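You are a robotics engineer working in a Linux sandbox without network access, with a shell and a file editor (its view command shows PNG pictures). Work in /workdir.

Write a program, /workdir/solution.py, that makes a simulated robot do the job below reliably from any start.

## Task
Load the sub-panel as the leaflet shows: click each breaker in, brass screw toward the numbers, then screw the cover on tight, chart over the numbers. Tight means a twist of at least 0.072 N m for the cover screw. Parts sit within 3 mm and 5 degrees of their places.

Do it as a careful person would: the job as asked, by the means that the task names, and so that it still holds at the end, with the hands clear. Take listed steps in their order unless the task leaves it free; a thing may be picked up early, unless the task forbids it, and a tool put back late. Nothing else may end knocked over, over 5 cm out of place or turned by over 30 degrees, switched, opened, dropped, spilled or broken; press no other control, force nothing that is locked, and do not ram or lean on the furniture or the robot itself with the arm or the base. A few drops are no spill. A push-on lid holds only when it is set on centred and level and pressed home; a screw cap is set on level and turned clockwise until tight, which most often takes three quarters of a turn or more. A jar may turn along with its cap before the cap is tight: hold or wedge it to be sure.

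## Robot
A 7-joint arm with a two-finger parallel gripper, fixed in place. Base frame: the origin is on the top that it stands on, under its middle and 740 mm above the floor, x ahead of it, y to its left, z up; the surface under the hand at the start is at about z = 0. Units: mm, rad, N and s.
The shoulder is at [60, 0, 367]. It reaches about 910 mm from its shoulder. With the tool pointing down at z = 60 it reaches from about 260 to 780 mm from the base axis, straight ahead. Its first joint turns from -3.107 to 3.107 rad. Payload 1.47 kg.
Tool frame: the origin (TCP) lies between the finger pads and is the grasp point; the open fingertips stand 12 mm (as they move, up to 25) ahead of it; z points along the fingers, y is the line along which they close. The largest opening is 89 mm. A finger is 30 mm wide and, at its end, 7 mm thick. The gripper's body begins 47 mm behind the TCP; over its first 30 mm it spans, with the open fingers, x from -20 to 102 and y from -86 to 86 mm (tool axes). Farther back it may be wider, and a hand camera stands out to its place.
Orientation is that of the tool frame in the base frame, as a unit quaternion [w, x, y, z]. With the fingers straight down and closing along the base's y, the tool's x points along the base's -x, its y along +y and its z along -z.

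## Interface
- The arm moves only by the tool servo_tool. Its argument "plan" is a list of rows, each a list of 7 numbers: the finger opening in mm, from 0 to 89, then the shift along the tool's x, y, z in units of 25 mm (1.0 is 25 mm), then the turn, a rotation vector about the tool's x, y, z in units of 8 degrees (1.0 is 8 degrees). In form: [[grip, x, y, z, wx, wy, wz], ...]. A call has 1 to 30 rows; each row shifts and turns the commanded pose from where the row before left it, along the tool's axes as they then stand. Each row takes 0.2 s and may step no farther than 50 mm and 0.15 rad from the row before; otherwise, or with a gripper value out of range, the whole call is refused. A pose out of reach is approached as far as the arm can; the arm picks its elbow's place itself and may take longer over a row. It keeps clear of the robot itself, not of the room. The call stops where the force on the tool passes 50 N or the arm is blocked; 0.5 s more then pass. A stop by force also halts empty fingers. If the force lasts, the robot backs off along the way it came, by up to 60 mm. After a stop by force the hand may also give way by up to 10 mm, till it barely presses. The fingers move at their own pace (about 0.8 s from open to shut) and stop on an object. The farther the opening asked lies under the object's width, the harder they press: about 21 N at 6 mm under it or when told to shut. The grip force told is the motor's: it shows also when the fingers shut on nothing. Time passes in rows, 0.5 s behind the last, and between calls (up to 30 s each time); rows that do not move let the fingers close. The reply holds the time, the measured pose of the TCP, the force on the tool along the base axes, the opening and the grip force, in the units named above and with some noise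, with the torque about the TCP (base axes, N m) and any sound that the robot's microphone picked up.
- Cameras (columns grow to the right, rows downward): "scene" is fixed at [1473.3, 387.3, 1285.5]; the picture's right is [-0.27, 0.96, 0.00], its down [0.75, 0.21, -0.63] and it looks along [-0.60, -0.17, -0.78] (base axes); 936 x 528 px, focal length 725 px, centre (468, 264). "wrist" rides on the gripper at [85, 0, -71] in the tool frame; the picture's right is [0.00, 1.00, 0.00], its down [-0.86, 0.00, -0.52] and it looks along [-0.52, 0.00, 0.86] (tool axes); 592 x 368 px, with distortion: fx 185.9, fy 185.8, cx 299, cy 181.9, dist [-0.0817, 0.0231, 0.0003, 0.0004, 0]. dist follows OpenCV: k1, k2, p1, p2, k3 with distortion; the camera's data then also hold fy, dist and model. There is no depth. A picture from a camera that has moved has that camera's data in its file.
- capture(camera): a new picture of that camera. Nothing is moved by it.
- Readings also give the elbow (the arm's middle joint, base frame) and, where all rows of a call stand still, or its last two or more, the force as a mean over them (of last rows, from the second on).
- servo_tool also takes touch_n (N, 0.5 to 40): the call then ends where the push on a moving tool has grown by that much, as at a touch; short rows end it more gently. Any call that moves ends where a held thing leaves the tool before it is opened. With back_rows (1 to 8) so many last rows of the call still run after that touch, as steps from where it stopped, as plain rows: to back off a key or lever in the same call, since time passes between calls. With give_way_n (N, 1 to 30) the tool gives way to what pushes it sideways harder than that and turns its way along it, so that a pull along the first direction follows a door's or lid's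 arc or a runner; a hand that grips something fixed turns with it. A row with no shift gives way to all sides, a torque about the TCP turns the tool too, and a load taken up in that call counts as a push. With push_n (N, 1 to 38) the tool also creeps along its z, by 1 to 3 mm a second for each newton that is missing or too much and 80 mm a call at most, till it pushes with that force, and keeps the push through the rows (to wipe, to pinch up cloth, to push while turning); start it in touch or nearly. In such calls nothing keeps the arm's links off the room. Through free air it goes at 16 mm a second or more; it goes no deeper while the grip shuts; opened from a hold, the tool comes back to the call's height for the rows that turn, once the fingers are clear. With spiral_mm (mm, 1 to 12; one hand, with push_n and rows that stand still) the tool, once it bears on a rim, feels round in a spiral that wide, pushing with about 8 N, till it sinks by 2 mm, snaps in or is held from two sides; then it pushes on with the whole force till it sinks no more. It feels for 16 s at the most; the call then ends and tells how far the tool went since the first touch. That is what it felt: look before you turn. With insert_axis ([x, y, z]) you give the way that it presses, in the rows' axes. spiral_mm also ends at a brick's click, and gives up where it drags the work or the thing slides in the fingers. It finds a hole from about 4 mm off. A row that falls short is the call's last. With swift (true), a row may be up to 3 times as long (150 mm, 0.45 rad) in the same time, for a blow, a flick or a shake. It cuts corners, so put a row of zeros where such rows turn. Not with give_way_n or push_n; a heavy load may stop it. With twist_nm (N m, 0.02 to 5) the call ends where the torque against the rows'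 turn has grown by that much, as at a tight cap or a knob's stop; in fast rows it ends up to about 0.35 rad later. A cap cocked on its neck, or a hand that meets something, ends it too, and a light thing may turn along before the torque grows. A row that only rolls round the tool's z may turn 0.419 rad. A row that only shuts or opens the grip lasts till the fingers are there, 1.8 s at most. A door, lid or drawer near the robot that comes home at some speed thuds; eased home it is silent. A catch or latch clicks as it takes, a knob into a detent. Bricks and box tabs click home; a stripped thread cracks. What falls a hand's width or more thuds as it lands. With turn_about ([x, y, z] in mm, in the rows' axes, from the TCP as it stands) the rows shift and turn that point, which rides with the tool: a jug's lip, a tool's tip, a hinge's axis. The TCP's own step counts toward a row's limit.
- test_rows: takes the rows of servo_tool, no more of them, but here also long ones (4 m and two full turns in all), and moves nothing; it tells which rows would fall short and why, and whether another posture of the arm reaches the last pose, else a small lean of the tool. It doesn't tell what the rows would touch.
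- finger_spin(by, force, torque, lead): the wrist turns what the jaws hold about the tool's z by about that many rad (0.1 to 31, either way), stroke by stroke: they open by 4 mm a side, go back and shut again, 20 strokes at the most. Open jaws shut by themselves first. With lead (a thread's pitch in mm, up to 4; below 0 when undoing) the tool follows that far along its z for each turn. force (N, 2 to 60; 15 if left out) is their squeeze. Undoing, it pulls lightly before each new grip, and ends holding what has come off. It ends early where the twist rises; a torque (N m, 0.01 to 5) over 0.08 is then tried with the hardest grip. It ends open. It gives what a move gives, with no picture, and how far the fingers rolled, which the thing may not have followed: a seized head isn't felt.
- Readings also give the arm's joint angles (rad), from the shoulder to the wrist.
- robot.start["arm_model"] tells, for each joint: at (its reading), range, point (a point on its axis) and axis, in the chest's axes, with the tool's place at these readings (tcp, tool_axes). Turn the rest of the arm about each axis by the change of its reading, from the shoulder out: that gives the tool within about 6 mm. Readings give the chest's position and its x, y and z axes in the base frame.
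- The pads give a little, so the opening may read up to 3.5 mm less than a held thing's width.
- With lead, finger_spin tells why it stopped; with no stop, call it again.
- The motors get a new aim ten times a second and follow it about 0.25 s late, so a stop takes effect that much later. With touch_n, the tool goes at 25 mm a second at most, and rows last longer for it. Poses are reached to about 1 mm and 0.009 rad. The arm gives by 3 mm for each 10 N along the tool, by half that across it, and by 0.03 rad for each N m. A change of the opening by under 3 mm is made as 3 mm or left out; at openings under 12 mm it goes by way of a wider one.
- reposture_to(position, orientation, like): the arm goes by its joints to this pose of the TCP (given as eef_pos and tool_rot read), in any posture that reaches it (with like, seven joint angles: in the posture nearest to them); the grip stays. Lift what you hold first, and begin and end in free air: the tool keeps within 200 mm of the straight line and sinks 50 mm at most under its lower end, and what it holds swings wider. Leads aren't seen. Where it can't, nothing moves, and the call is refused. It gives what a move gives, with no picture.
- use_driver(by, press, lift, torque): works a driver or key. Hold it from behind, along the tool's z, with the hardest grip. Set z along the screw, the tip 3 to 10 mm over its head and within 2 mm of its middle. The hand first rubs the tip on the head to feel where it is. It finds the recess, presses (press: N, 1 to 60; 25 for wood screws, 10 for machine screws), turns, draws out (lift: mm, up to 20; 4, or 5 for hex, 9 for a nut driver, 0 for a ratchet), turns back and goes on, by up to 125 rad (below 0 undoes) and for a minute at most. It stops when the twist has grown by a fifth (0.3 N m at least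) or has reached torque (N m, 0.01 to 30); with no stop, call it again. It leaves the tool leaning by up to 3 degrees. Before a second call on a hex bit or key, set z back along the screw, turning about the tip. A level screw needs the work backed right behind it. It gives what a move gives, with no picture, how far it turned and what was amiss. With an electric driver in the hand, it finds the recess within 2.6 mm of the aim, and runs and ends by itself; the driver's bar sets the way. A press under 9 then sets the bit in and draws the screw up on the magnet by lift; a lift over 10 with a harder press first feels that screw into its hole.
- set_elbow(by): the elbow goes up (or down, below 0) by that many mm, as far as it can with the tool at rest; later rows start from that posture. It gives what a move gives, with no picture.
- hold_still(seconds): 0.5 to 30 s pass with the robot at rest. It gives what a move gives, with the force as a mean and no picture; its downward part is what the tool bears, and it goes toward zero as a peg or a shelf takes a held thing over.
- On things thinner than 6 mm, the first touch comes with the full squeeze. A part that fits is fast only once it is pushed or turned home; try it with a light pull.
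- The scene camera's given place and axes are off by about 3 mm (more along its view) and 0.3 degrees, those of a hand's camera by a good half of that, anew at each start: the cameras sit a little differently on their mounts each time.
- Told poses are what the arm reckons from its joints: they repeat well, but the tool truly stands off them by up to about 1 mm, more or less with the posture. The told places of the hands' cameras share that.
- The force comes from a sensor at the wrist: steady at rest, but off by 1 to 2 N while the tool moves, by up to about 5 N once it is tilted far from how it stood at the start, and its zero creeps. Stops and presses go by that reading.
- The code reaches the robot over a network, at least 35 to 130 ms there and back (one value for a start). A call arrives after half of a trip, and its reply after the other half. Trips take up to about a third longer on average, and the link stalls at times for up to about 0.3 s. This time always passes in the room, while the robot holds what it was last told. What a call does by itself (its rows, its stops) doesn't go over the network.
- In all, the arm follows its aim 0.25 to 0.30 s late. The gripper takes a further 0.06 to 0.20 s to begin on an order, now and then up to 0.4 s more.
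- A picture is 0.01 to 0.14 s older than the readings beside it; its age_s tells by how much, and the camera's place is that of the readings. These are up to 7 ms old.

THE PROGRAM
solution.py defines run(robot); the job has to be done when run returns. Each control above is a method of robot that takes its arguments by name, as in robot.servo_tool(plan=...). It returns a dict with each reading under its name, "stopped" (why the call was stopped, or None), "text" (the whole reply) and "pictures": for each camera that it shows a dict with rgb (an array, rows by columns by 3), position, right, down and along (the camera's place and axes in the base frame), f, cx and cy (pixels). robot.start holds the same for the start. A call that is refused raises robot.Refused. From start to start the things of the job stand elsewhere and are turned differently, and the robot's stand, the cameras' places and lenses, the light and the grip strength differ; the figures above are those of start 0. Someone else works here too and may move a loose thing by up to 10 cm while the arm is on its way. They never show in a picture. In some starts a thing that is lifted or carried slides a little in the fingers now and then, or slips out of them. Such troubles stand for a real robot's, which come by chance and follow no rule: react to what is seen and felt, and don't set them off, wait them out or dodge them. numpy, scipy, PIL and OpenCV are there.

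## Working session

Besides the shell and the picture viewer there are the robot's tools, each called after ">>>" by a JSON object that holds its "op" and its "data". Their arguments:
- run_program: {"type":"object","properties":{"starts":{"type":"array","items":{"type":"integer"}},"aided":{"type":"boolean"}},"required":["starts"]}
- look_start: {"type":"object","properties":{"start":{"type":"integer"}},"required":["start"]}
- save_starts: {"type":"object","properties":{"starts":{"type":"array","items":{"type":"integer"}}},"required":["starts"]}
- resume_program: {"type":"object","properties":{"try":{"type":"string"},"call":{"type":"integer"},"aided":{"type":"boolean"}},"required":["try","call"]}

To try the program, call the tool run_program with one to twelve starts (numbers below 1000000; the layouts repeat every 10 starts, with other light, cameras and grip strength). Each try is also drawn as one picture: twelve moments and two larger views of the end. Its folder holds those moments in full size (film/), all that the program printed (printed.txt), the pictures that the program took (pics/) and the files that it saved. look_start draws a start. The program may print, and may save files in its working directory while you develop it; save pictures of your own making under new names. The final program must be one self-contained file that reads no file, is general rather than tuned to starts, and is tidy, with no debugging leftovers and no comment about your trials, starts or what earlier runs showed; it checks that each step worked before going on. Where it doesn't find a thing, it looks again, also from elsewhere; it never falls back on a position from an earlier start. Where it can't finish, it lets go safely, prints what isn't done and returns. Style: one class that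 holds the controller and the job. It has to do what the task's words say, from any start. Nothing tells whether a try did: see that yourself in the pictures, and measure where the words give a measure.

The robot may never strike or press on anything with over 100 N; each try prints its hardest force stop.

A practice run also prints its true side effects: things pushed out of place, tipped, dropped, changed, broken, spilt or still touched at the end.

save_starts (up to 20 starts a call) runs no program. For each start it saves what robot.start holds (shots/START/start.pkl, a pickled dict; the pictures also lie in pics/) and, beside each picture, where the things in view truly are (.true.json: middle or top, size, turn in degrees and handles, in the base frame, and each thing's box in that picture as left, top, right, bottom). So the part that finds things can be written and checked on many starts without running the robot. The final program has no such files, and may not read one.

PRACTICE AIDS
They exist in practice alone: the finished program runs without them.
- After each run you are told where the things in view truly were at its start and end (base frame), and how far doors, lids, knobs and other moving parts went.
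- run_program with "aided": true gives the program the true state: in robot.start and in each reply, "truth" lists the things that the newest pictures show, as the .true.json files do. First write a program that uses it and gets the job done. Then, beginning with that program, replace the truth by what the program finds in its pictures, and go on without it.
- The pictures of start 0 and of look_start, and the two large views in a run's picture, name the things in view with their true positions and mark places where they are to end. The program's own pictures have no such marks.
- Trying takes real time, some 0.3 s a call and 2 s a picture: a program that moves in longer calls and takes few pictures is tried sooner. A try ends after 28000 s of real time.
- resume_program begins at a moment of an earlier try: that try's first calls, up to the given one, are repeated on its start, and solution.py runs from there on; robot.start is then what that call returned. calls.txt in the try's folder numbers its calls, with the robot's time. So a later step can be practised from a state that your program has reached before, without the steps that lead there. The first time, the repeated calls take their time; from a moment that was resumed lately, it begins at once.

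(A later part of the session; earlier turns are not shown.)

```bash
cd /workdir; cat src/b_motion.py
```

```text
    # ------------------------------------------------------------------ kinematics and clearance

    def forward(self, joints):
        """Tool poses, joint points and joint axes for many postures."""
        count = len(joints)
        rotation, offset = np.tile(np.eye(3), (count, 1, 1)), np.zeros((count, 3))
        points, axes = np.zeros((count, 7, 3)), np.zeros((count, 7, 3))
        change = (joints - self.home.joints)[:, :, None, None]
        for i, (point, axis) in enumerate(zip(self.home.points, self.home.axes)):
            points[:, i], axes[:, i] = rotation @ point + offset, rotation @ axis
            cross = np.cross(np.eye(3), axis)
            rotation = rotation @ (np.eye(3) + np.sin(change[:, i]) * cross
                                   + (1 - np.cos(change[:, i])) * (cross @ cross))
            offset = points[:, i] - rotation @ point
        moved = np.tile(np.eye(4), (count, 1, 1))
        moved[:, :3, :3], moved[:, :3, 3] = rotation, offset
        return moved @ self.home.tool, points, axes

    def solve(self, poses, seeds, wrap=False, loose=False):
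        """Postures near the seeds that reach the poses with the elbow high, and which ones do.

        With loose, the tool may lean a little where the wrist would else have to whirl.
        """
        weights = np.repeat([1 / 300, 0.15 if loose else 1], 3)
        joints = np.array(seeds, float)
        miss = np.ones(len(joints))
        todo = np.arange(len(joints))
        for _ in range(45):
            tool, points, axes = self.forward(joints[todo])
            slant = poses[todo, :3, :3] @ np.swapaxes(tool[:, :3, :3], 1, 2)
            error = weights * np.hstack([poses[todo, :3, 3] - tool[:, :3, 3],
                                         Rotation.from_matrix(slant).as_rotvec()])
            miss[todo] = np.linalg.norm(error, axis=1)
            effect = weights * np.concatenate([np.cross(axes, tool[:, None, :3, 3] - points), axes], 2)
            pull = (effect @ error[..., None])[..., 0] - 1e-3 * loose * (joints - seeds)[todo]
            pull[:, 2] -= 2e-4 * joints[todo, 2]
            pinned = ((joints[todo] <= self.limits[:, 0]) & (pull < 0)
                      | (joints[todo] >= self.limits[:, 1]) & (pull > 0))
            damping = (2e-4 + 1e-3 * loose + 0.02 * miss[todo, None] ** 2 + 1e3 * pinned) + 2e-4 * np.eye(7)[2]
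            normal = effect @ np.swapaxes(effect, 1, 2) + damping[..., None] * np.eye(7)
            step = np.linalg.solve(normal, pull[..., None])[..., 0]
            size = np.abs(step).max(axis=1)
            moved = joints[todo] + step * np.minimum(1, 0.5 / (size + 1e-9))[:, None]
            if wrap:
                moved[:, 6] = (moved[:, 6] + np.pi) % (2 * np.pi) - np.pi
            joints[todo] = np.clip(moved, *self.limits.T)
            todo = todo[size > 2e-3]
            if not len(todo):
                break
        return joints, miss < (0.03 if loose else 3e-3)

    def strain(self, joints):
        """How awkward postures are: elbow aside, wrist flipped or straight, a joint near its stop."""
        room = np.minimum(joints - self.limits[:, 0], self.limits[:, 1] - joints)
        straight = np.exp(-(joints[:, 5] / 0.3) ** 2) * (0.4 + np.abs(joints[:, 4]))
        return (1.5 * np.abs(joints[:, 2]) + 0.5 * np.clip(np.abs(joints[:, 4]) - 1.6, 0, None)
                + straight + 3 * np.clip(0.25 - room, 0, None).sum(axis=1))

    def postures(self, poses, near=None):
        """The best posture for each pose and its cost, which is infinite where there is none."""
        poses = np.reshape(poses, (-1, 4, 4))
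        weight = 0.15 if near is None and not self.held else 0.4
        near = self.joints if near is None else near
        wrists = [(0, 1.0), (1.5, 1.1), (-1.5, 1.1), (0, -0.6), (2.8, 0.6), (-2.8, 0.6)]
        goals = np.repeat(poses, len(wrists), axis=0)
        seeds = np.tile([(0, 0.5, 0, 1.9, roll, bend, 0) for roll, bend in wrists], (len(poses), 1))
        seeds[:, 0] = bearing(carry(goals, -247 * Z) - BASE)
        left = np.swapaxes(self.forward(seeds)[0], 1, 2)[:, :3, :3] @ goals[:, :3, :3]
        seeds[:, 6] = np.arctan2(left[:, 1, 0] - left[:, 0, 1], left[:, 0, 0] + left[:, 1, 1])
        joints, reached = self.solve(goals, seeds, wrap=True)
        cost = self.strain(joints) + weight * np.abs(joints - near).sum(axis=1)
        cost[~reached | (self.arm_room(joints) < 5)] = np.inf
        best = np.arange(len(poses)) * len(wrists) + cost.reshape(len(poses), -1).argmin(axis=1)
        return joints[best], cost[best]

    def obstacles(self, without=()):
        """Everything known to stand in the room, as (pose, boxes)."""
        things = [self.panel, self.leaflet, self.cover, self.driver, *self.breakers]
        return [(np.eye(4), [box]) for box in STAND] + [
            (thing.pose, thing.boxes) for thing in things
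            if thing and not any(thing is other for other in (self.held, *without))]

    def distance(self, points, without=()):
        """How far the points are from the nearest obstacle, the table aside."""
        least = np.full(points.shape[:-1], np.inf)
        for pose, boxes in self.obstacles(without):
            local = (points - pose[:3, 3]) @ pose[:3, :3]
            for box in np.reshape(boxes, (-1, 3, 2)):
                outside = np.maximum(np.maximum(box[:, 0] - local, local - box[:, 1]), 0)
                least = np.minimum(least, np.einsum("...i,...i", outside, outside))
        return np.sqrt(least)

    def hand_room(self, poses, opening, without=(), load=None):
        """The least gap round the hand and its load. Only blades and load may near the table."""
        hand = hand_balls(opening)
        balls = hand if load is None else np.vstack([hand, load])
        centres = carry(np.reshape(poses, (-1, 4, 4)), balls[:, :3])
        gaps = self.distance(centres, without) - balls[:, 3]
        above = centres[:, 18:len(hand), 2] - hand[18:, 3]
        return np.minimum(gaps.min(axis=1), above.min(axis=1))

    def arm_room(self, joints):
        """The least gap round the wrist and the forearm."""
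        _, points, axes = self.forward(joints)
        centres = points[:, 4, None] - np.array([0, 70, 140, 210, 280])[:, None] * axes[:, 4, None]
        gaps = np.minimum(self.distance(centres), centres[..., 2]) - [58, 50, 46, 46, 50]
        return gaps.min(axis=1)

    # ------------------------------------------------------------------------------------ motion

    def note(self, reply):
        self.reply = reply
        self.pose = shift(reply["eef_pos"])
        self.pose[:3, :3] = Rotation.from_quat(np.roll(reply["tool_rot"], -1)).as_matrix()
        self.joints = np.array(reply["joint angles"], float)
        self.opening = float(reply["opening"])
        return reply

    def rows(self, start, goal, step, swing):
        """Even rows along the straight way from one pose to another."""
        way = goal[:3, 3] - start[:3, 3]
        spin = Rotation.from_matrix(start[:3, :3].T @ goal[:3, :3]).as_rotvec()
        count = int(np.ceil(max(np.linalg.norm(way) / step, np.linalg.norm(spin) / swing, 1)))
        return [[self.grip, *(way @ (start @ turn(spin * i / count))[:3, :3] / count / 25).tolist(),
                 *(spin / count / (8 * DEG)).tolist()] for i in range(count)]

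    def move(self, *goals, step=40.0, swing=0.13, touch=None):
        """Goes straight through the goals. With touch, tells whether a touch ended the move."""
        start, plan = self.aim, []
        for before, goal in zip((start, *goals), goals):
            plan += self.rows(before, goal, step, swing)
        options = {"touch_n": touch} if touch else {}
        for first in range(0, len(plan), 30):
            reply = self.note(self.robot.servo_tool(plan=plan[first:first + 30], **options))
            if reply["stopped"]:
                self.aim = self.pose.copy()
                if touch and "as much as was asked" in reply["stopped"]:
                    return True
                raise Setback(f"the arm was stopped: {reply['stopped']}")
        self.aim = goals[-1].copy()
        if np.linalg.norm(self.pose[:3, 3] - self.aim[:3, 3]) > 3:
            self.rest()
            if np.linalg.norm(self.pose[:3, 3] - self.aim[:3, 3]) > 8:
                self.aim = self.pose.copy()
                raise Setback("the arm fell short")
        return False

    def settle(self, goal, within=0.45, step=40.0):
        """Moves to the goal and takes out what the readings show to be left."""
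        self.move(goal, step=step)
        for _ in range(4):
            if (np.linalg.norm(self.pose[:3, 3] - goal[:3, 3]) < within
                    and angle_between(self.pose, goal) < 0.007):
                break
            self.aim = self.pose.copy()
            self.move(goal)

    def rest(self, seconds=0.5):
        """Stands still; gives the mean force on the tool."""
        return np.array(self.note(self.robot.hold_still(seconds=seconds))["mean force"])

        self.grip = float(opening)
        self.note(self.robot.servo_tool(plan=[[self.grip, 0, 0, 0, 0, 0, 0]]))

    def press(self, force, axis=Z, rows=4, **options):
        """Pushes along an axis of the tool with that force."""
        reply = self.note(self.robot.servo_tool(
            plan=[[self.grip, 0, 0, 0, 0, 0, 0]] * rows, push_n=float(force),
            insert_axis=unit(axis).tolist(), **options))
        self.aim = self.pose.copy()
        if not reply["stopped"]:
            self.aim = self.pose @ shift(unit(axis) * 0.3 * force)
        return reply

    def sweep(self, start, goal, count=2):
        """Postures along the straight way in joint space."""
        return np.linspace(start, goal, max(int(np.abs(goal - start).max() / 0.05) + 2, count))

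    def low_route(self, goal, joints, without):
        """Postures along a way that keeps the load low and over the table; None if there is none."""
        middle = self.load[:, :3].mean(axis=0)
        start, end = carry(self.pose, middle), carry(goal, middle)
        seeds = self.sweep(self.joints, joints, int(np.linalg.norm(end - start) / 12) + 2)
        shares, rises, ways = np.linspace(0, 1, len(seeds)), np.arange(0, 300, 10.0), []
        for bulge in (0, -50, 50, -110, 110):
            line = start + np.outer(shares, end - start) + np.outer(
                np.sin(np.pi * shares) * bulge, unit(np.cross(Z, end - start + 1e-6 * X)))
            tools = self.forward(seeds)[0]
            tools[:, :3, 3] += line - carry(tools, middle)
            raised = np.array([shift(Z * rise) @ tools for rise in rises])
            balls = np.vstack([hand_balls(self.opening), self.load])
            room = np.minimum(self.hand_room(raised, self.opening, without, self.load).reshape(len(rises), -1),
                              (carry(raised, balls[:, :3])[..., 2] - balls[:, 3]).min(axis=2))
            need = rises[np.logical_and.accumulate(room[::-1] > 13)[::-1].argmax(axis=0)]
            need[room[-1] <= 13] = rises[-1]
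            steps = np.abs(np.arange(len(need)) - np.arange(len(need))[:, None])
            rise = (need - 9 * np.maximum(steps - 1, 0)).max(axis=1)
            tools[:, 2, 3] += rise
            way, reached = self.solve(tools, seeds, loose=True)
            shafts = all(room[rises <= rise[end], end].min() >= min(room[0, end], 6) - 1.5 for end in (0, -1))
            if (reached.all() and shafts and np.abs(np.diff(way, axis=0)).max() < 0.3
                    and self.arm_room(way).min() > 5
                    and self.hand_room(self.forward(way)[0], self.opening, without, self.load).min() > 6):
                edge = np.maximum(150 - np.array([self.inland(point) for point in line]), 30)
                ways.append((np.mean((line[:, 2] + rise) * edge) * (1 + abs(bulge) / 400), rise[0], way, rise[-1]))
        return min(ways, key=lambda row: row[0])[1:] if ways else None

    def route(self, goal, joints, without):
        """Heights to rise by before and to sink by after a free swing to the goal, and its ends."""
        rises = np.array([0.0, 40, 80, 130, 190, 260, 340])
        ends = []
        for pose, seed in ((self.pose, self.joints), (goal, joints)):
            raised = np.array([shift(Z * rise) @ pose for rise in rises])
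            found, reached = self.solve(raised, np.tile(seed, (len(rises), 1)))
            found[0], reached[0] = seed, True
            room = self.hand_room(raised, self.grip, without, self.load)
            reached &= np.logical_and.accumulate(room >= min(room[0], 6) - 1)
            ends.append([end for end, good in zip(zip(rises, found, room), reached) if good])
        for (rise, first, near), (sink, last, far) in sorted(
                product(*ends), key=lambda pair: pair[0][0] + pair[1][0]):
            way = self.sweep(first, last)
            tools = self.forward(way)[0]
            lowest = carry(tools, np.vstack([hand_balls(self.grip), self.load])[:, :3])[..., 2].min()
            if (lowest > 20 and self.hand_room(tools, self.grip, without, self.load).min() > 18
                    and self.arm_room(way).min() > 5):
                return rise, way, sink
        raise Unreachable("no free way there")

    def travel(self, goal, joints=None, without=()):
        """Takes the hand to a pose in free air, over whatever stands in between."""
        if joints is None:
            (joints,), (cost,) = self.postures(goal)
            if not np.isfinite(cost):
                raise Unreachable("a pose is out of reach")
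        for _ in range(3):
            low = self.held and self.low_route(goal, joints, without)
            rise, way, sink = low or self.route(goal, joints, without)
            if rise:
                self.move(shift(Z * rise) @ self.aim, step=15 if self.held else 40)
            if np.abs(self.joints - way[0]).max() < 0.25 or low:
                break
        if self.held: self.log("carry", bool(low), rise, len(way), sink, np.abs(way[:, 5]).min(), self.forward(way)[0][:, 2, 3].max())
        tools = self.forward(way)[0]
        tools[-1] = shift(Z * sink) @ goal
        if low and np.abs(way[:, 5]).min() > 0.3:
            self.move(*tools[(len(tools) - 1) % 2::2])
        else:
            self.hop(way, tools)
        if sink:
            self.move(goal, step=15 if self.held else 40)

    def keeps_to(self, joints, tools):
        """Whether a swing by the joints to that posture takes the hand through these poses."""
        swung = carry(self.forward(self.sweep(self.joints, joints, len(tools)))[0], [0 * Z, EYE]).reshape(-1, 6)
        places = carry(tools, [0 * Z, EYE]).reshape(-1, 6)
        shares = np.linspace(0, len(places) - 1, len(swung))
        places = np.transpose([np.interp(shares, np.arange(len(places)), column) for column in places.T])
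        return (np.abs(places - swung).max() < 8
                and np.abs(places - np.linspace(places[0], places[-1], len(places)))[:, :3].max() < 45)

    def swing_to(self, pose, joints):
        """Goes to a pose by the joints; tells whether the robot agreed to."""
        try:
            reply = self.note(self.robot.reposture_to(
                position=pose[:3, 3].tolist(), like=joints.tolist(),
                orientation=np.roll(Rotation.from_matrix(pose[:3, :3]).as_quat(), 1).tolist()))
        except self.robot.Refused:
            return False
        self.aim = self.pose.copy() if reply["stopped"] else pose
        if reply["stopped"]:
            raise Setback(f"the arm was stopped: {reply['stopped']}")
        return True

    def hop(self, way, tools):
        """Follows the postures by the joints, in as few swings as keep to the tool's way."""
        at = 0
        while at < len(way) - 1:
            end = next((end for end in range(len(way) - 1, at, -1)
                        if self.keeps_to(way[end], tools[at:end + 1])), None)
            if not (end and self.swing_to(tools[end], way[end])):
                self.log("no hop", at, end, len(way), self.joints - way[at])
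                end = end or min(at + 4, len(way) - 1)
                self.move(*tools[at + 1:end + 1])
            at = end

    def jitter(self, count):
        """Costs by chance, so that a step that failed is not tried the same way again."""
        return self.random.random(count) * min(self.tries, 3) * 0.7

    def travel_best(self, poses, costs):
        """Travels to the one of the poses that costs least, its posture counted in."""
        order = np.argsort(costs)[:min(np.isfinite(costs).sum(), 90)]
        if len(order):
            joints, strain = self.postures(poses[order])
            for k in np.argsort(costs[order] + strain)[:min(np.isfinite(strain).sum(), 6)]:
                try:
                    self.travel(poses[order[k]], joints[k])
                    return order[k]
                except Unreachable:
                    pass
        raise Unreachable("no pose for this is within reach")
```

```bash
cd /workdir; cat src/e_handle.py src/g_cover.py
```

```text
    # ---------------------------------------------------------------------------------- handling

    def grip_costs(self, poses, opening, without, load=None, least=2.0, near=None):
        """Postures and costs for coming to the tool poses along the fingers with that opening."""
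        room = np.min([self.hand_room(poses @ shift(-back * Z), opening, without, None if back else load)
                       for back in (0, 22, RUN_UP)], axis=0)
        joints, costs = np.zeros((len(poses), 7)), np.full(len(poses), np.inf)
        free = (room > least) & (carry(poses, hand_balls(opening - 13)[:18, :3])[..., 2].min(axis=1) > 2.5)
        for pose in self.shunned:
            free &= np.abs(inverse(pose) @ poses - np.eye(4))[:, :3].max(axis=1) @ [50, 50, 50, 1] > 30
        if free.any():
            joints[free], strain = self.postures(poses[free], near)
            before, reached = self.solve(poses[free] @ shift(-RUN_UP * Z), joints[free])
            reached &= np.abs(before - joints[free]).max(axis=1) < 0.7
            reached &= self.solve(shift(35 * Z) @ poses[free], joints[free])[1]
            strain += 2 * ~self.solve(shift(150 * Z) @ poses[free] @ shift(-RUN_UP * Z), before)[1]
            joints[free] = before
            costs[free] = np.where(reached, strain + 8 / (room[free] + 2), np.inf)
        return joints, costs

    def pick_costs(self, thing, grips):
        """Postures and costs for taking a thing with each of the grips."""
        joints, costs = np.zeros((len(grips), 7)), np.zeros(len(grips))
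        for opening in {grip.opening for grip in grips}:
            some = [k for k, grip in enumerate(grips) if grip.opening == opening]
            poses = np.array([thing.pose @ grips[k].pose for k in some])
            joints[some], costs[some] = self.grip_costs(poses, opening, [thing])
        return joints, costs + [grip.cost for grip in grips] + self.jitter(len(grips))

    def take(self, thing, grip, joints, slack=0.0, feel=False):
        """Comes to a thing along the fingers and shuts them on it.

        The fingers may touch down too early by slack; with feel, they go down till they do.
        """
        pose = thing.pose @ grip.pose
        self.set_grip(grip.opening)
        self.shunned.append(pose)
        self.travel(pose @ shift(-RUN_UP * Z), joints)
        if slack:
            self.move(pose @ shift(-18 * Z), step=12, touch=5)
            self.settle(pose @ shift(-18 * Z))
        if not self.move(pose, step=2 if slack else 12, touch=3 if slack else 5):
            self.settle(pose, within=0.8)
        elif np.linalg.norm(self.pose[:3, 3] - pose[:3, 3]) > slack:
            self.log("met", (inverse(pose) @ self.pose)[:3, 3])
            raise Setback("the fingers met something")
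        if feel and self.move(shift(-6 * Z) @ self.aim, step=0.8, touch=2):
            thing.pose = shift((self.pose[2, 3] - pose[2, 3] + 2.5) * Z) @ thing.pose
            self.log("felt", self.pose[2, 3] - pose[2, 3] + 2.5)
            self.move(shift(0.6 * Z) @ self.pose)
        self.set_grip(0)
        if abs(self.opening - grip.width + 0.3) > min(3, grip.width / 6):
            self.log("width", self.opening)
            self.set_grip(grip.opening)
            raise Setback("the fingers shut on the wrong width")
        self.shunned.pop()
        thing.grip, thing.origin, self.held = grip, thing.pose, thing
        self.keep(inverse(self.pose) @ thing.pose)

    def keep(self, pose):
        """Notes how the held thing sits in the tool frame."""
        self.held.in_hand = pose
        self.load = box_balls(self.held.boxes, 12.5)
        self.load[:, :3] = carry(pose, self.load[:, :3])

    def holding(self):
        return self.held is not None and abs(self.opening - self.held.grip.width + 0.3) < min(4, self.held.grip.width / 5)

    def release(self, back=RUN_UP):
        """Opens the fingers and draws them back."""
        thing = self.held
        thing.pose = self.pose @ thing.in_hand
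        self.set_grip(thing.grip.opening)
        self.held, self.load = None, np.zeros((0, 4))
        self.move(self.aim @ shift(-back * Z), step=15)

    def set_down(self, pose, above=25.0):
        """Lowers the held thing onto what lies under the pose, and lets go."""
        tool = pose @ inverse(self.held.in_hand)
        self.move(shift(above * Z) @ tool, step=15)
        if self.move(shift(10 * Z) @ tool, step=10, touch=4):
            raise Setback("something lies in the way")
        self.move(shift(-5 * Z) @ tool, step=1.5, touch=2.5)
        self.release()

    def put_back(self):
        """Takes the held thing back to where it came from."""
        self.travel(shift(25 * Z) @ self.held.origin @ inverse(self.held.in_hand))
        self.set_down(self.held.origin)

    def inland(self, point):
        """How far a point lies within the part of the table that things were found on."""
        return cv2.pointPolygonTest(self.table, (float(point[0]), float(point[1])), True)

    def bare_table(self, view, thing):
        """A test of which table points the view shows bare, or covered by that thing alone."""
        line = np.arange(-400, 401, 4.0)
        origin = carry(thing.pose, [0, 0, 0]) * [1, 1, 0]
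        ground = origin + np.dstack([*np.meshgrid(line, line), np.zeros((len(line),) * 2)])
        pixels = self.project(view, ground)
        wood = sample(view.hues["wood"] * view.free, pixels) > 0.6
        own = hidden(self.eye(view), ground.reshape(-1, 3) - Z, thing.pose,
                     np.add(thing.boxes, [-9, 9] * 3)).reshape(wood.shape)
        bare = np.uint8(wood & (sample(view.hues["speck"], pixels) < 0.25))
        near = bare * (cv2.dilate(np.uint8(own), np.ones((15, 15))) > 0)
        if near.any():
            bare |= own & (cv2.fillConvexPoly(0 * bare, cv2.convexHull(cv2.findNonZero(near)), 1) > 0)
        return lambda points: sample(np.float32(bare), (points - origin)[..., :2] / 4 + 100) > 0.99

    # ------------------------------------------------------------------------------------- cover

    def cover_errors(self):
        """How far each knob of the cover is from its place on the panel, in the panel's frame."""
        knobs = np.array([[KNOB, 0, 0], [-KNOB, 0, 0]])
        return carry(inverse(self.panel.pose) @ self.cover.pose, knobs) - knobs - (RIM + 2) * Z

    def see_cover(self):
        """Looks closely at the cover, and at the panel where the cover lies on it."""
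        middle = self.cover.pose[:3, 3]
        near = middle - unit((middle - BASE) * [1, 1, 0]) * max(np.linalg.norm(middle - BASE) - 700, 0) / 2
        views = [self.look(near, distance, bearing(middle - BASE) + side * DEG, [self.cover])
                 for distance, side in ((280, 50), (200, -50))]
        before = self.cover.pose
        agreement = max(self.fit_cover(views, reach=reach) for reach in (14, 5))
        self.log("cover", agreement, (inverse(before) @ self.cover.pose)[:3, 3], self.cover.pose[:3, 3], self.cover.pose[2, :2] / DEG)
        if agreement < 0.5:
            raise Setback("the cover is not where it was")
        if np.abs(self.cover_errors()).max() < 40:
            before = self.panel.pose
            agreement = self.fit_panel(views, (3, 3, 0, 0, 0, 0.02), reach=3)
            self.log("panel", agreement, (inverse(before) @ self.panel.pose)[:2, 3], self.cover_errors().ravel())

    def laid_pose(self, grip):
        """Where the cover is let go: on the rim and the breakers, with room for the inner finger."""
        side = np.sign(grip.pose[1, 3])
        rise = FLOOR - RIM + BREAKER[1 if side > 0 else 2][5]
        return (self.panel.pose @ shift(0, 105 * side, RIM) @ turn(-X * side * np.arctan(rise / 113))
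                @ shift(0, -91 * side, 2))

    def lift_costs(self, pose, grips, least=3.0):
        """Postures and costs for lifting the cover from a pose and laying it on, grip by grip."""
        tools = np.array([pose @ grip.pose for grip in grips])
        joints, costs = self.grip_costs(tools, 89, [self.cover], least=least)
        for k in np.flatnonzero(np.isfinite(costs)):
            costs[k] += grips[k].cost + self.postures(self.laid_pose(grips[k]) @ grips[k].pose, joints[k])[1][0]
        return joints, costs + self.jitter(len(grips))

    def slide_costs(self, goal, joints, costs):
        """The costs of the knob grips, with that of sliding the cover to a pose added."""
        some = np.flatnonzero(np.isfinite(costs))
        extra = np.zeros(len(costs))
        if len(some):
            ends = np.array([goal @ KNOB_GRIPS[k].pose for k in some])
            after, reached = self.solve(ends, joints[some])
            reached &= self.hand_room(ends, 42, [self.cover]) > 4
            extra[some] = np.where(reached, self.strain(after), np.inf)
        return costs + extra

    def nearer_pose(self):
        """The nearest level pose that the cover can be slid to and then lifted from."""
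        start = flat(self.cover.pose[:3, 3], bearing(self.cover.pose[:3, 0]))
        moves = np.array(list(product(range(-210, 211, 15), range(-210, 211, 15), np.arange(-6, 7) * 8 * DEG)))
        poses = np.array([shift(x, y, 0) @ start @ turn(Z * angle) for x, y, angle in moves])
        holds = np.array([grip.pose for grip in STRIP_GRIPS])
        far = np.linalg.norm(carry(poses, carry(holds, WRIST)) - SHOULDER, axis=2) > REACH - 14
        efforts = (np.hypot(moves[:, 0], moves[:, 1]) / 40 + 3 * np.abs(moves[:, 2]) + self.jitter(len(moves)))
        costs = np.where(far, np.inf, efforts[:, None] + [2 * grip.cost for grip in STRIP_GRIPS])
        rim = box_balls(COVER, 10)[:, :3]
        rim = rim[(np.abs(rim[:, :2]) > [160, 100]).any(axis=1)]
        picks = self.pick_costs(self.cover, KNOB_GRIPS)
        if not np.isfinite(picks[1].min()):
            raise Setback("no knob of the cover is within reach")
        least = min(self.distance(carry(start, rim), [self.cover]).min() - 1, 16)
        for k in np.argsort(costs.min(axis=1))[:np.isfinite(costs.min(axis=1)).sum()]:
            way = np.array([shift(x, y, 0) @ start @ turn(Z * angle)
                            for x, y, angle in np.linspace(0, moves[k], 7)])
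            if self.distance(carry(way, rim), [self.cover]).min() > least:
                grips = [STRIP_GRIPS[i] for i in np.flatnonzero(costs[k] < costs[k].min() + 1.1)]
                if (np.isfinite(self.lift_costs(poses[k], grips, 14)[1]).any()
                        and np.isfinite(self.slide_costs(poses[k], *picks)).any()):
                    self.log("nearer", moves[k])
                    return poses[k]
        raise Setback("the cover cannot be brought within reach")

    def slide_cover(self, goal, end=0):
        """Slides the cover by a knob, by that at one end if so told, to a pose in its plane."""
        joints, costs = self.pick_costs(self.cover, KNOB_GRIPS)
        costs = self.slide_costs(goal, joints, costs)
        costs += [20 * (grip.pose[0, 3] * end < 0) + abs(end * grip.pose[1, 1]) for grip in KNOB_GRIPS]
        if not np.isfinite(costs.min()):
            raise Setback("no knob of the cover is within reach")
        grip = KNOB_GRIPS[costs.argmin()]
        knob = np.sign(grip.pose[0, 3]) * KNOB * X
        start, finish = carry(self.cover.pose, knob), carry(goal, knob)
        motion = (flat([*finish[:2], start[2] + 2 * (not end)], bearing(goal[:3, 0]))
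                  @ inverse(flat(start, bearing(self.cover.pose[:3, 0]))))
        self.take(self.cover, grip, joints[costs.argmin()])
        try:
            self.log("slide", knob, grip.pose[:3, 2], finish - start, self.opening)
            if not self.move(motion @ self.pose, step=1.5 if end else 8, swing=0.04, touch=9 if end else 20):
                self.settle(self.aim)
            self.log("slid", self.reply["stopped"], self.reply["ft_force"], self.reply["torque"])
        finally:
            self.release()

    def lay_cover(self, grip, joints):
        """Lifts the cover and lays it on the panel, where it is then nearly in place."""
        self.log("lift", grip.pose[:3, 3], grip.pose[:3, 2])
        self.take(self.cover, grip, joints, slack=7)
        self.log("gripped", (inverse(grip.pose) @ inverse(self.cover.in_hand))[:3, 3], self.opening)
        self.move(shift(25 * Z) @ self.aim, step=8)
        tool = self.laid_pose(grip) @ inverse(self.cover.in_hand)
        self.travel(shift(35 * Z) @ tool)
        self.snap()
        self.settle(shift(22 * Z) @ tool, step=10)
        self.move(shift(-4 * Z) @ tool, step=2, touch=6)
        self.log("laid", (self.pose - tool)[:3, 3], self.reply["stopped"])
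        self.release()

    def cover_panel(self):
        """Brings the cover within reach, lays it on and slides it till it lies flat and true."""
        for _ in range(12):
            self.see_cover()
            errors = self.cover_errors()
            tilt = abs(self.cover.pose[2, 1]) * 108
            if np.abs(errors[:, :2]).max() < 0.8 and max(np.abs(errors[:, 2]).max(), tilt) < 3.5:
                return
            if np.abs(errors).max() < 40:
                self.slide_cover(self.panel.pose @ shift(0, 0, RIM + 2), (1, -1)[np.abs(errors[:, 1]).argmax()])
                continue
            joints, costs = self.lift_costs(self.cover.pose, STRIP_GRIPS)
            if np.isfinite(costs.min()):
                self.lay_cover(STRIP_GRIPS[costs.argmin()], joints[costs.argmin()])
            else:
                self.slide_cover(self.nearer_pose())
        raise Setback("the cover does not lie true")
```

```bash
cd /workdir; cat src/h_screws.py src/z_run.py; cat dev/wrap.py dev/build.py
```

```text
    # ------------------------------------------------------------------------------------ screws

    def hole(self, side):
        """The mouth of the cover's hole on that side, as near as can be over that of its lug."""
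        return (carry(self.cover.pose, [0, LUG * side, 0]) + carry(self.panel.pose, [0, LUG * side, RIM + 2])) / 2

    def see_screw(self, place, radius=25):
        """Looks closely at a place; gives the screw that lies there, or None."""
        views = []
        for side, least in ((80, 0.72), (-80, 0.81)):
            views.append(self.look(place, 150, bearing(place - BASE) + side * DEG))
            score, pose = self.match(views, SCREW_PATTERN, place, radius, 0.5, masks=self.open_masks(views))[0]
            self.log("screw", score, pose[:2, 3], bearing(pose[:3, 0]) / DEG)
            if score < least:
                return None
            place, radius = pose[:3, 3], 18
        return SimpleNamespace(pose=pose @ SCREW_REST, boxes=SCREW, view=views[-1])

    def find_screw(self):
        """Finds a screw among the specks on the table; where there is none, looks the table over."""
        self.set_grip(89)
        for stations, height in (([], 0), (LOW_STATIONS, 220), (MORE_STATIONS + NEAR_STATIONS, 290)):
            if stations:
                views = self.overview(stations, height)
                found = self.match(views, SPECK_PATTERN, (380, 0), 480, 2, 8, 22, self.open_masks(views))
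                self.log("specks", np.array([[score, *pose[:2, 3]] for score, pose in found]).ravel())
                self.specks = [pose[:3, 3] for score, pose in found if score > 0.68]
            while self.specks:
                try:
                    screw = self.see_screw(self.specks.pop(0))
                except Unreachable:
                    continue
                if screw:
                    return screw
        raise Setback("no screw is in sight")

    def free_screw(self, screw):
        """Lays a screw where it can be taken from above; gives the place."""
        joints, costs = self.pick_costs(screw, SCREW_GRIPS)
        if not np.isfinite(costs.min()):
            raise Setback("no way to take the screw")
        grip, joints = SCREW_GRIPS[costs.argmin()], joints[costs.argmin()]
        moves = np.array(list(product(range(-200, 201, 20), range(-200, 201, 20), [0])))
        places = np.array([shift(move) @ screw.pose for move in moves])
        places[:, 2, 3] = SCREW_REST[2, 3]
        around = np.array(list(product(range(-30, 31, 6), range(-24, 25, 6), [0])))
        far = np.linalg.norm(moves, axis=1)
        bare = self.bare_table(screw.view, screw)(carry(places, around)).all(axis=1) & (far > 30)
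        costs = far[bare] / 100 + sum(
            self.grip_costs(places[bare] @ hold.pose, hold.opening, [], None, 25, near)[1]
            for hold, near in ((grip, joints), (SCREW_GRIPS[0], None))) if bare.any() else far + np.inf
        if not np.isfinite(costs.min()):
            raise Setback("no place to lay the screw down")
        place = places[bare][costs.argmin()]
        self.log("free screw", grip.width, grip.pose[:3, 2], place[:3, 3])
        self.take(screw, grip, joints, feel=True)
        self.travel(shift(25 * Z) @ place @ inverse(screw.in_hand))
        self.set_down(place)
        return place[:3, 3]

    def upright_poses(self, point, length, count=36):
        """Tool poses that hold the held thing tip down on a point, turned all ways about it."""
        tip = turn(Y * np.pi / 2) @ shift(-length * X) @ inverse(self.held.in_hand)
        return np.array([flat(point, heading) @ tip for heading in np.arange(count) * 2 * np.pi / count])

    def drop_in(self, side):
        """Feels with the held screw for the hole on that side, and lets it drop in."""
        poses = self.upright_poses(self.hole(side), 16)
        costs = self.grip_costs(poses, 22, [self.cover])[1]
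        costs[self.hand_room(shift(-9 * Z) @ poses, 22) < 0.3] = np.inf
        costs += self.jitter(len(poses))
        tool = poses[self.travel_best(shift(25 * Z) @ poses, costs)]
        self.log("insert", tool[:3, 2], self.joints, self.opening)
        self.snap()
        for offset in PROBES:
            if not self.holding():
                raise Setback("the screw has slipped")
            self.settle(shift(1.1 * offset + 3.5 * Z) @ tool, within=0.3, step=10)
            self.move(shift(-12.5 * Z) @ self.aim, step=1, touch=2)
            self.log("probe", (self.pose - tool)[:3, 3], self.opening)
            if tool[2, 3] - self.pose[2, 3] > 5.5:
                self.snap()
                return self.release()
            self.move(shift((tool[2, 3] + 3.5 - self.aim[2, 3]) * Z) @ self.aim)
        raise Setback("the screw did not find its hole")

    def over_hole(self, side):
        """Takes the empty hand over a hole, fingers down; gives the pose with their tips on it."""
        poses = np.array([downward(self.hole(side) + 25 * Z, heading) for heading in np.arange(12) * 30 * DEG])
        return poses[self.travel_best(shift(30 * Z) @ poses, self.jitter(len(poses)))]

    def head_height(self, tool):
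        """Feels with the shut fingers how far a screw's head stands over the cover."""
        self.move(shift(20 * Z) @ tool)
        self.set_grip(0)
        self.move(shift(14 * Z) @ tool)
        self.move(shift(-2 * Z) @ tool, step=1, touch=2)
        height = self.pose[2, 3] - tool[2, 3] + 25 - fingertip(0)
        self.move(shift(20 * Z) @ tool)
        self.log("head", height)
        return height

    def start_screw(self, side):
        """Finds a screw and stands it in the hole on that side."""
        for _ in range(4):
            screw = self.find_screw()
            self.specks.insert(0, screw.pose[:3, 3] * [1, 1, 0])
            joints, costs = self.pick_costs(screw, SCREW_GRIPS[:1])
            if np.isfinite(costs[0]):
                self.take(screw, SCREW_GRIPS[0], joints[0], feel=True)
                self.specks.pop(0)
                self.drop_in(side)
                if self.head_height(self.over_hole(side)) < 2.5:
                    raise Setback("the screw did not stay in its hole")
                return
            self.specks[0] = self.free_screw(screw) * [1, 1, 0]
        raise Setback("the screw would not lie where it can be taken")

    def run_down(self, side):
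        """Spins the screw in that hole down with the fingers, till its head bears on the cover."""
        tool = self.over_hole(side)
        for _ in range(6):
            height = self.head_height(tool)
            if height < 4.9:
                return
            self.set_grip(22)
            self.settle(shift((height - 3.3) * Z) @ tool, step=5)
            self.set_grip(0)
            self.log("grip", self.opening, self.reply["ft_force"])
            self.press(3)
            reply = self.note(self.robot.finger_spin(by=float(min((height - 4) / 0.8 * 2 * np.pi + 2, 31)),
                                                     force=15, torque=0.075, lead=0.8))
            self.log("spin", reply.get("fingers rolled"), reply.get("strokes"), reply["stopped"], (self.pose - tool)[:3, 3])
            self.aim, self.grip = self.pose.copy(), 22.0
            self.move(shift(20 * Z) @ self.aim)
            tool = self.over_hole(side)
        raise Setback("the screw does not go down")

    # ----------------------------------------------------------------------------------- the job

    def log(self, *items):
        print(f"{self.reply['t']:.0f}", *(np.round(item, 2) if isinstance(item, (float, list, np.ndarray))
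                                          else item for item in items))

    def recover(self):
        """After a setback: takes back what the hand still holds, and draws the hand clear."""
        self.aim = self.pose.copy()
        self.rest()
        if self.holding():
            try:
                return self.put_back()
            except Setback:
                if self.holding():
                    self.move(shift(-self.pose[2, 3] * Z) @ self.aim, step=4, touch=4)
                    return self.release()
        self.held, self.load = None, np.zeros((0, 4))
        if self.pose[2, 3] < 130:
            self.move(self.aim @ shift(-RUN_UP * Z), step=15)

    def attempt(self, step, tries=6):
        """Carries a step out; where it fails, looks at things afresh and tries again."""
        self.shunned = []
        for self.tries in range(tries):
            try:
                if self.tries:
                    self.recover()
                    if self.panel:
                        self.look_again()
                return step()
            except Setback as setback:
                trouble = setback
                self.log("SETBACK", setback)
        raise trouble

    def work(self):
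        if not self.panel:
            self.attempt(self.survey, 2)
        while self.filled < len(ORDER):
            self.checkpoint()
            self.attempt(self.load_slot)
        self.checkpoint()
        self.cover.boxes = COVER
        if np.abs(self.cover_errors()).max() > 1:
            self.attempt(self.cover_panel, 1)
        self.checkpoint()
        for step, side in product((self.start_screw, self.run_down), (1, -1)):
            self.attempt(lambda: step(side), 1)
            self.checkpoint()

    def checkpoint(self):
        pass


def run(robot):
    SubPanelJob(robot).work()


# ---- development wrapper ----
import pickle, base64, time, traceback
class Counter:
    def __init__(s, robot, start, n):
        s._r, s.start, s.n, s.Refused, s.caps, s.truth = robot, start, n, robot.Refused, 0, None
    def __getattr__(s, name):
        f = getattr(s._r, name)
        def call(**k):
            r = f(**k)
            s.n += 1
            print(s.n, name, {a: (b if a != 'plan' else (len(b), np.round(np.sum(b, 0)[1:4] * 25, 1).tolist(), b[-1][0])) for a, b in k.items() if a not in ('like', 'orientation', 'position')},
                  *[f"{a}={r[a]}" for a in ('t', 'eef_pos', 'ft_force', 'torque', 'opening', 'heard', 'stopped') if r.get(a) is not None], file=CALLS, flush=True)
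            if name == 'capture':
                s.caps += 1; s.truth = r.get('truth'); s.pic = r['pictures']
            return r
        return call
class Dev(SubPanelJob):
    def state(s): return {k: v for k, v in vars(s).items() if k not in ('robot', 'reply')}
    def checkpoint(s):
        pickle.dump((s.robot.n, s.state()), open(f'ck_{s.robot.n}.pkl', 'wb')); s.log('CHECKPOINT', s.robot.n, 'filled', s.filled)
    def snap(s):
        v = super().snap(); pic = dict(s.robot.pic['wrist']); pic['rgb'] = cv2.imencode('.png', np.asarray(pic['rgb']))[1]
        pickle.dump({'pic': pic, 'state': s.state(), 'truth': s.robot.truth}, open(f'v{s.robot.n:04d}.pkl', 'wb')); return v
    def log(s, *items):
        print(f"{s.robot.n} t{s.reply['t']:.0f}", *(np.round(i, 2) if isinstance(i, (float, list, np.ndarray)) else i for i in items), file=LOG, flush=True)
def run(robot):
    global LOG, CALLS
    CALLS = open('trace.txt', 'w')
    LOG = open('log.txt', 'w'); np.set_printoptions(suppress=True, linewidth=200)
    n, state = pickle.loads(base64.b64decode(STATE)) if STATE else (0, None)
    start = robot.start
    if state:
        start = {**MODEL, **start}
        if 'eef_pos' not in start: start.update(robot.hold_still(seconds=0.5)); n += 1
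    j = Dev(Counter(robot, start, n))
    if state: vars(j).update(state); j.note(start)
    t0 = time.time()
    try:
        globals().get('experiment', Dev.work)(j)
    except Exception:
        print(traceback.format_exc()[-200:]); j.log(traceback.format_exc())
    j.log('END', time.time() - t0, time.process_time())
    print('filled', j.filled, 'calls', j.robot.n)
import glob,sys,base64
def source():
    s=open('/workdir/src/a_head.py').read(); i=s.index('\n\ndef unit')
    s=s[:i]+open('/workdir/src/a1_looks.py').read()+s[i:]
    for f in sorted(glob.glob('/workdir/src/*.py')):
        if not f.endswith(('a_head.py','a1_looks.py')):
            t=open(f).read(); s+=('\n' if f.endswith('b_motion.py') else '')+t
    return s
if __name__=='__main__':
    ck=[a for a in sys.argv[1:] if a.endswith('.pkl')]; extra=[a for a in sys.argv[1:] if a.endswith('.py')]
    st=base64.b64encode(open(ck[0],'rb').read()).decode() if ck else ''
    open('/workdir/solution.py','w').write(source()+open('/workdir/dev/wrap.py').read()+open('/workdir/dev/model.py').read()+f'STATE={st!r}\n'+''.join(open(f).read() for f in extra))
```

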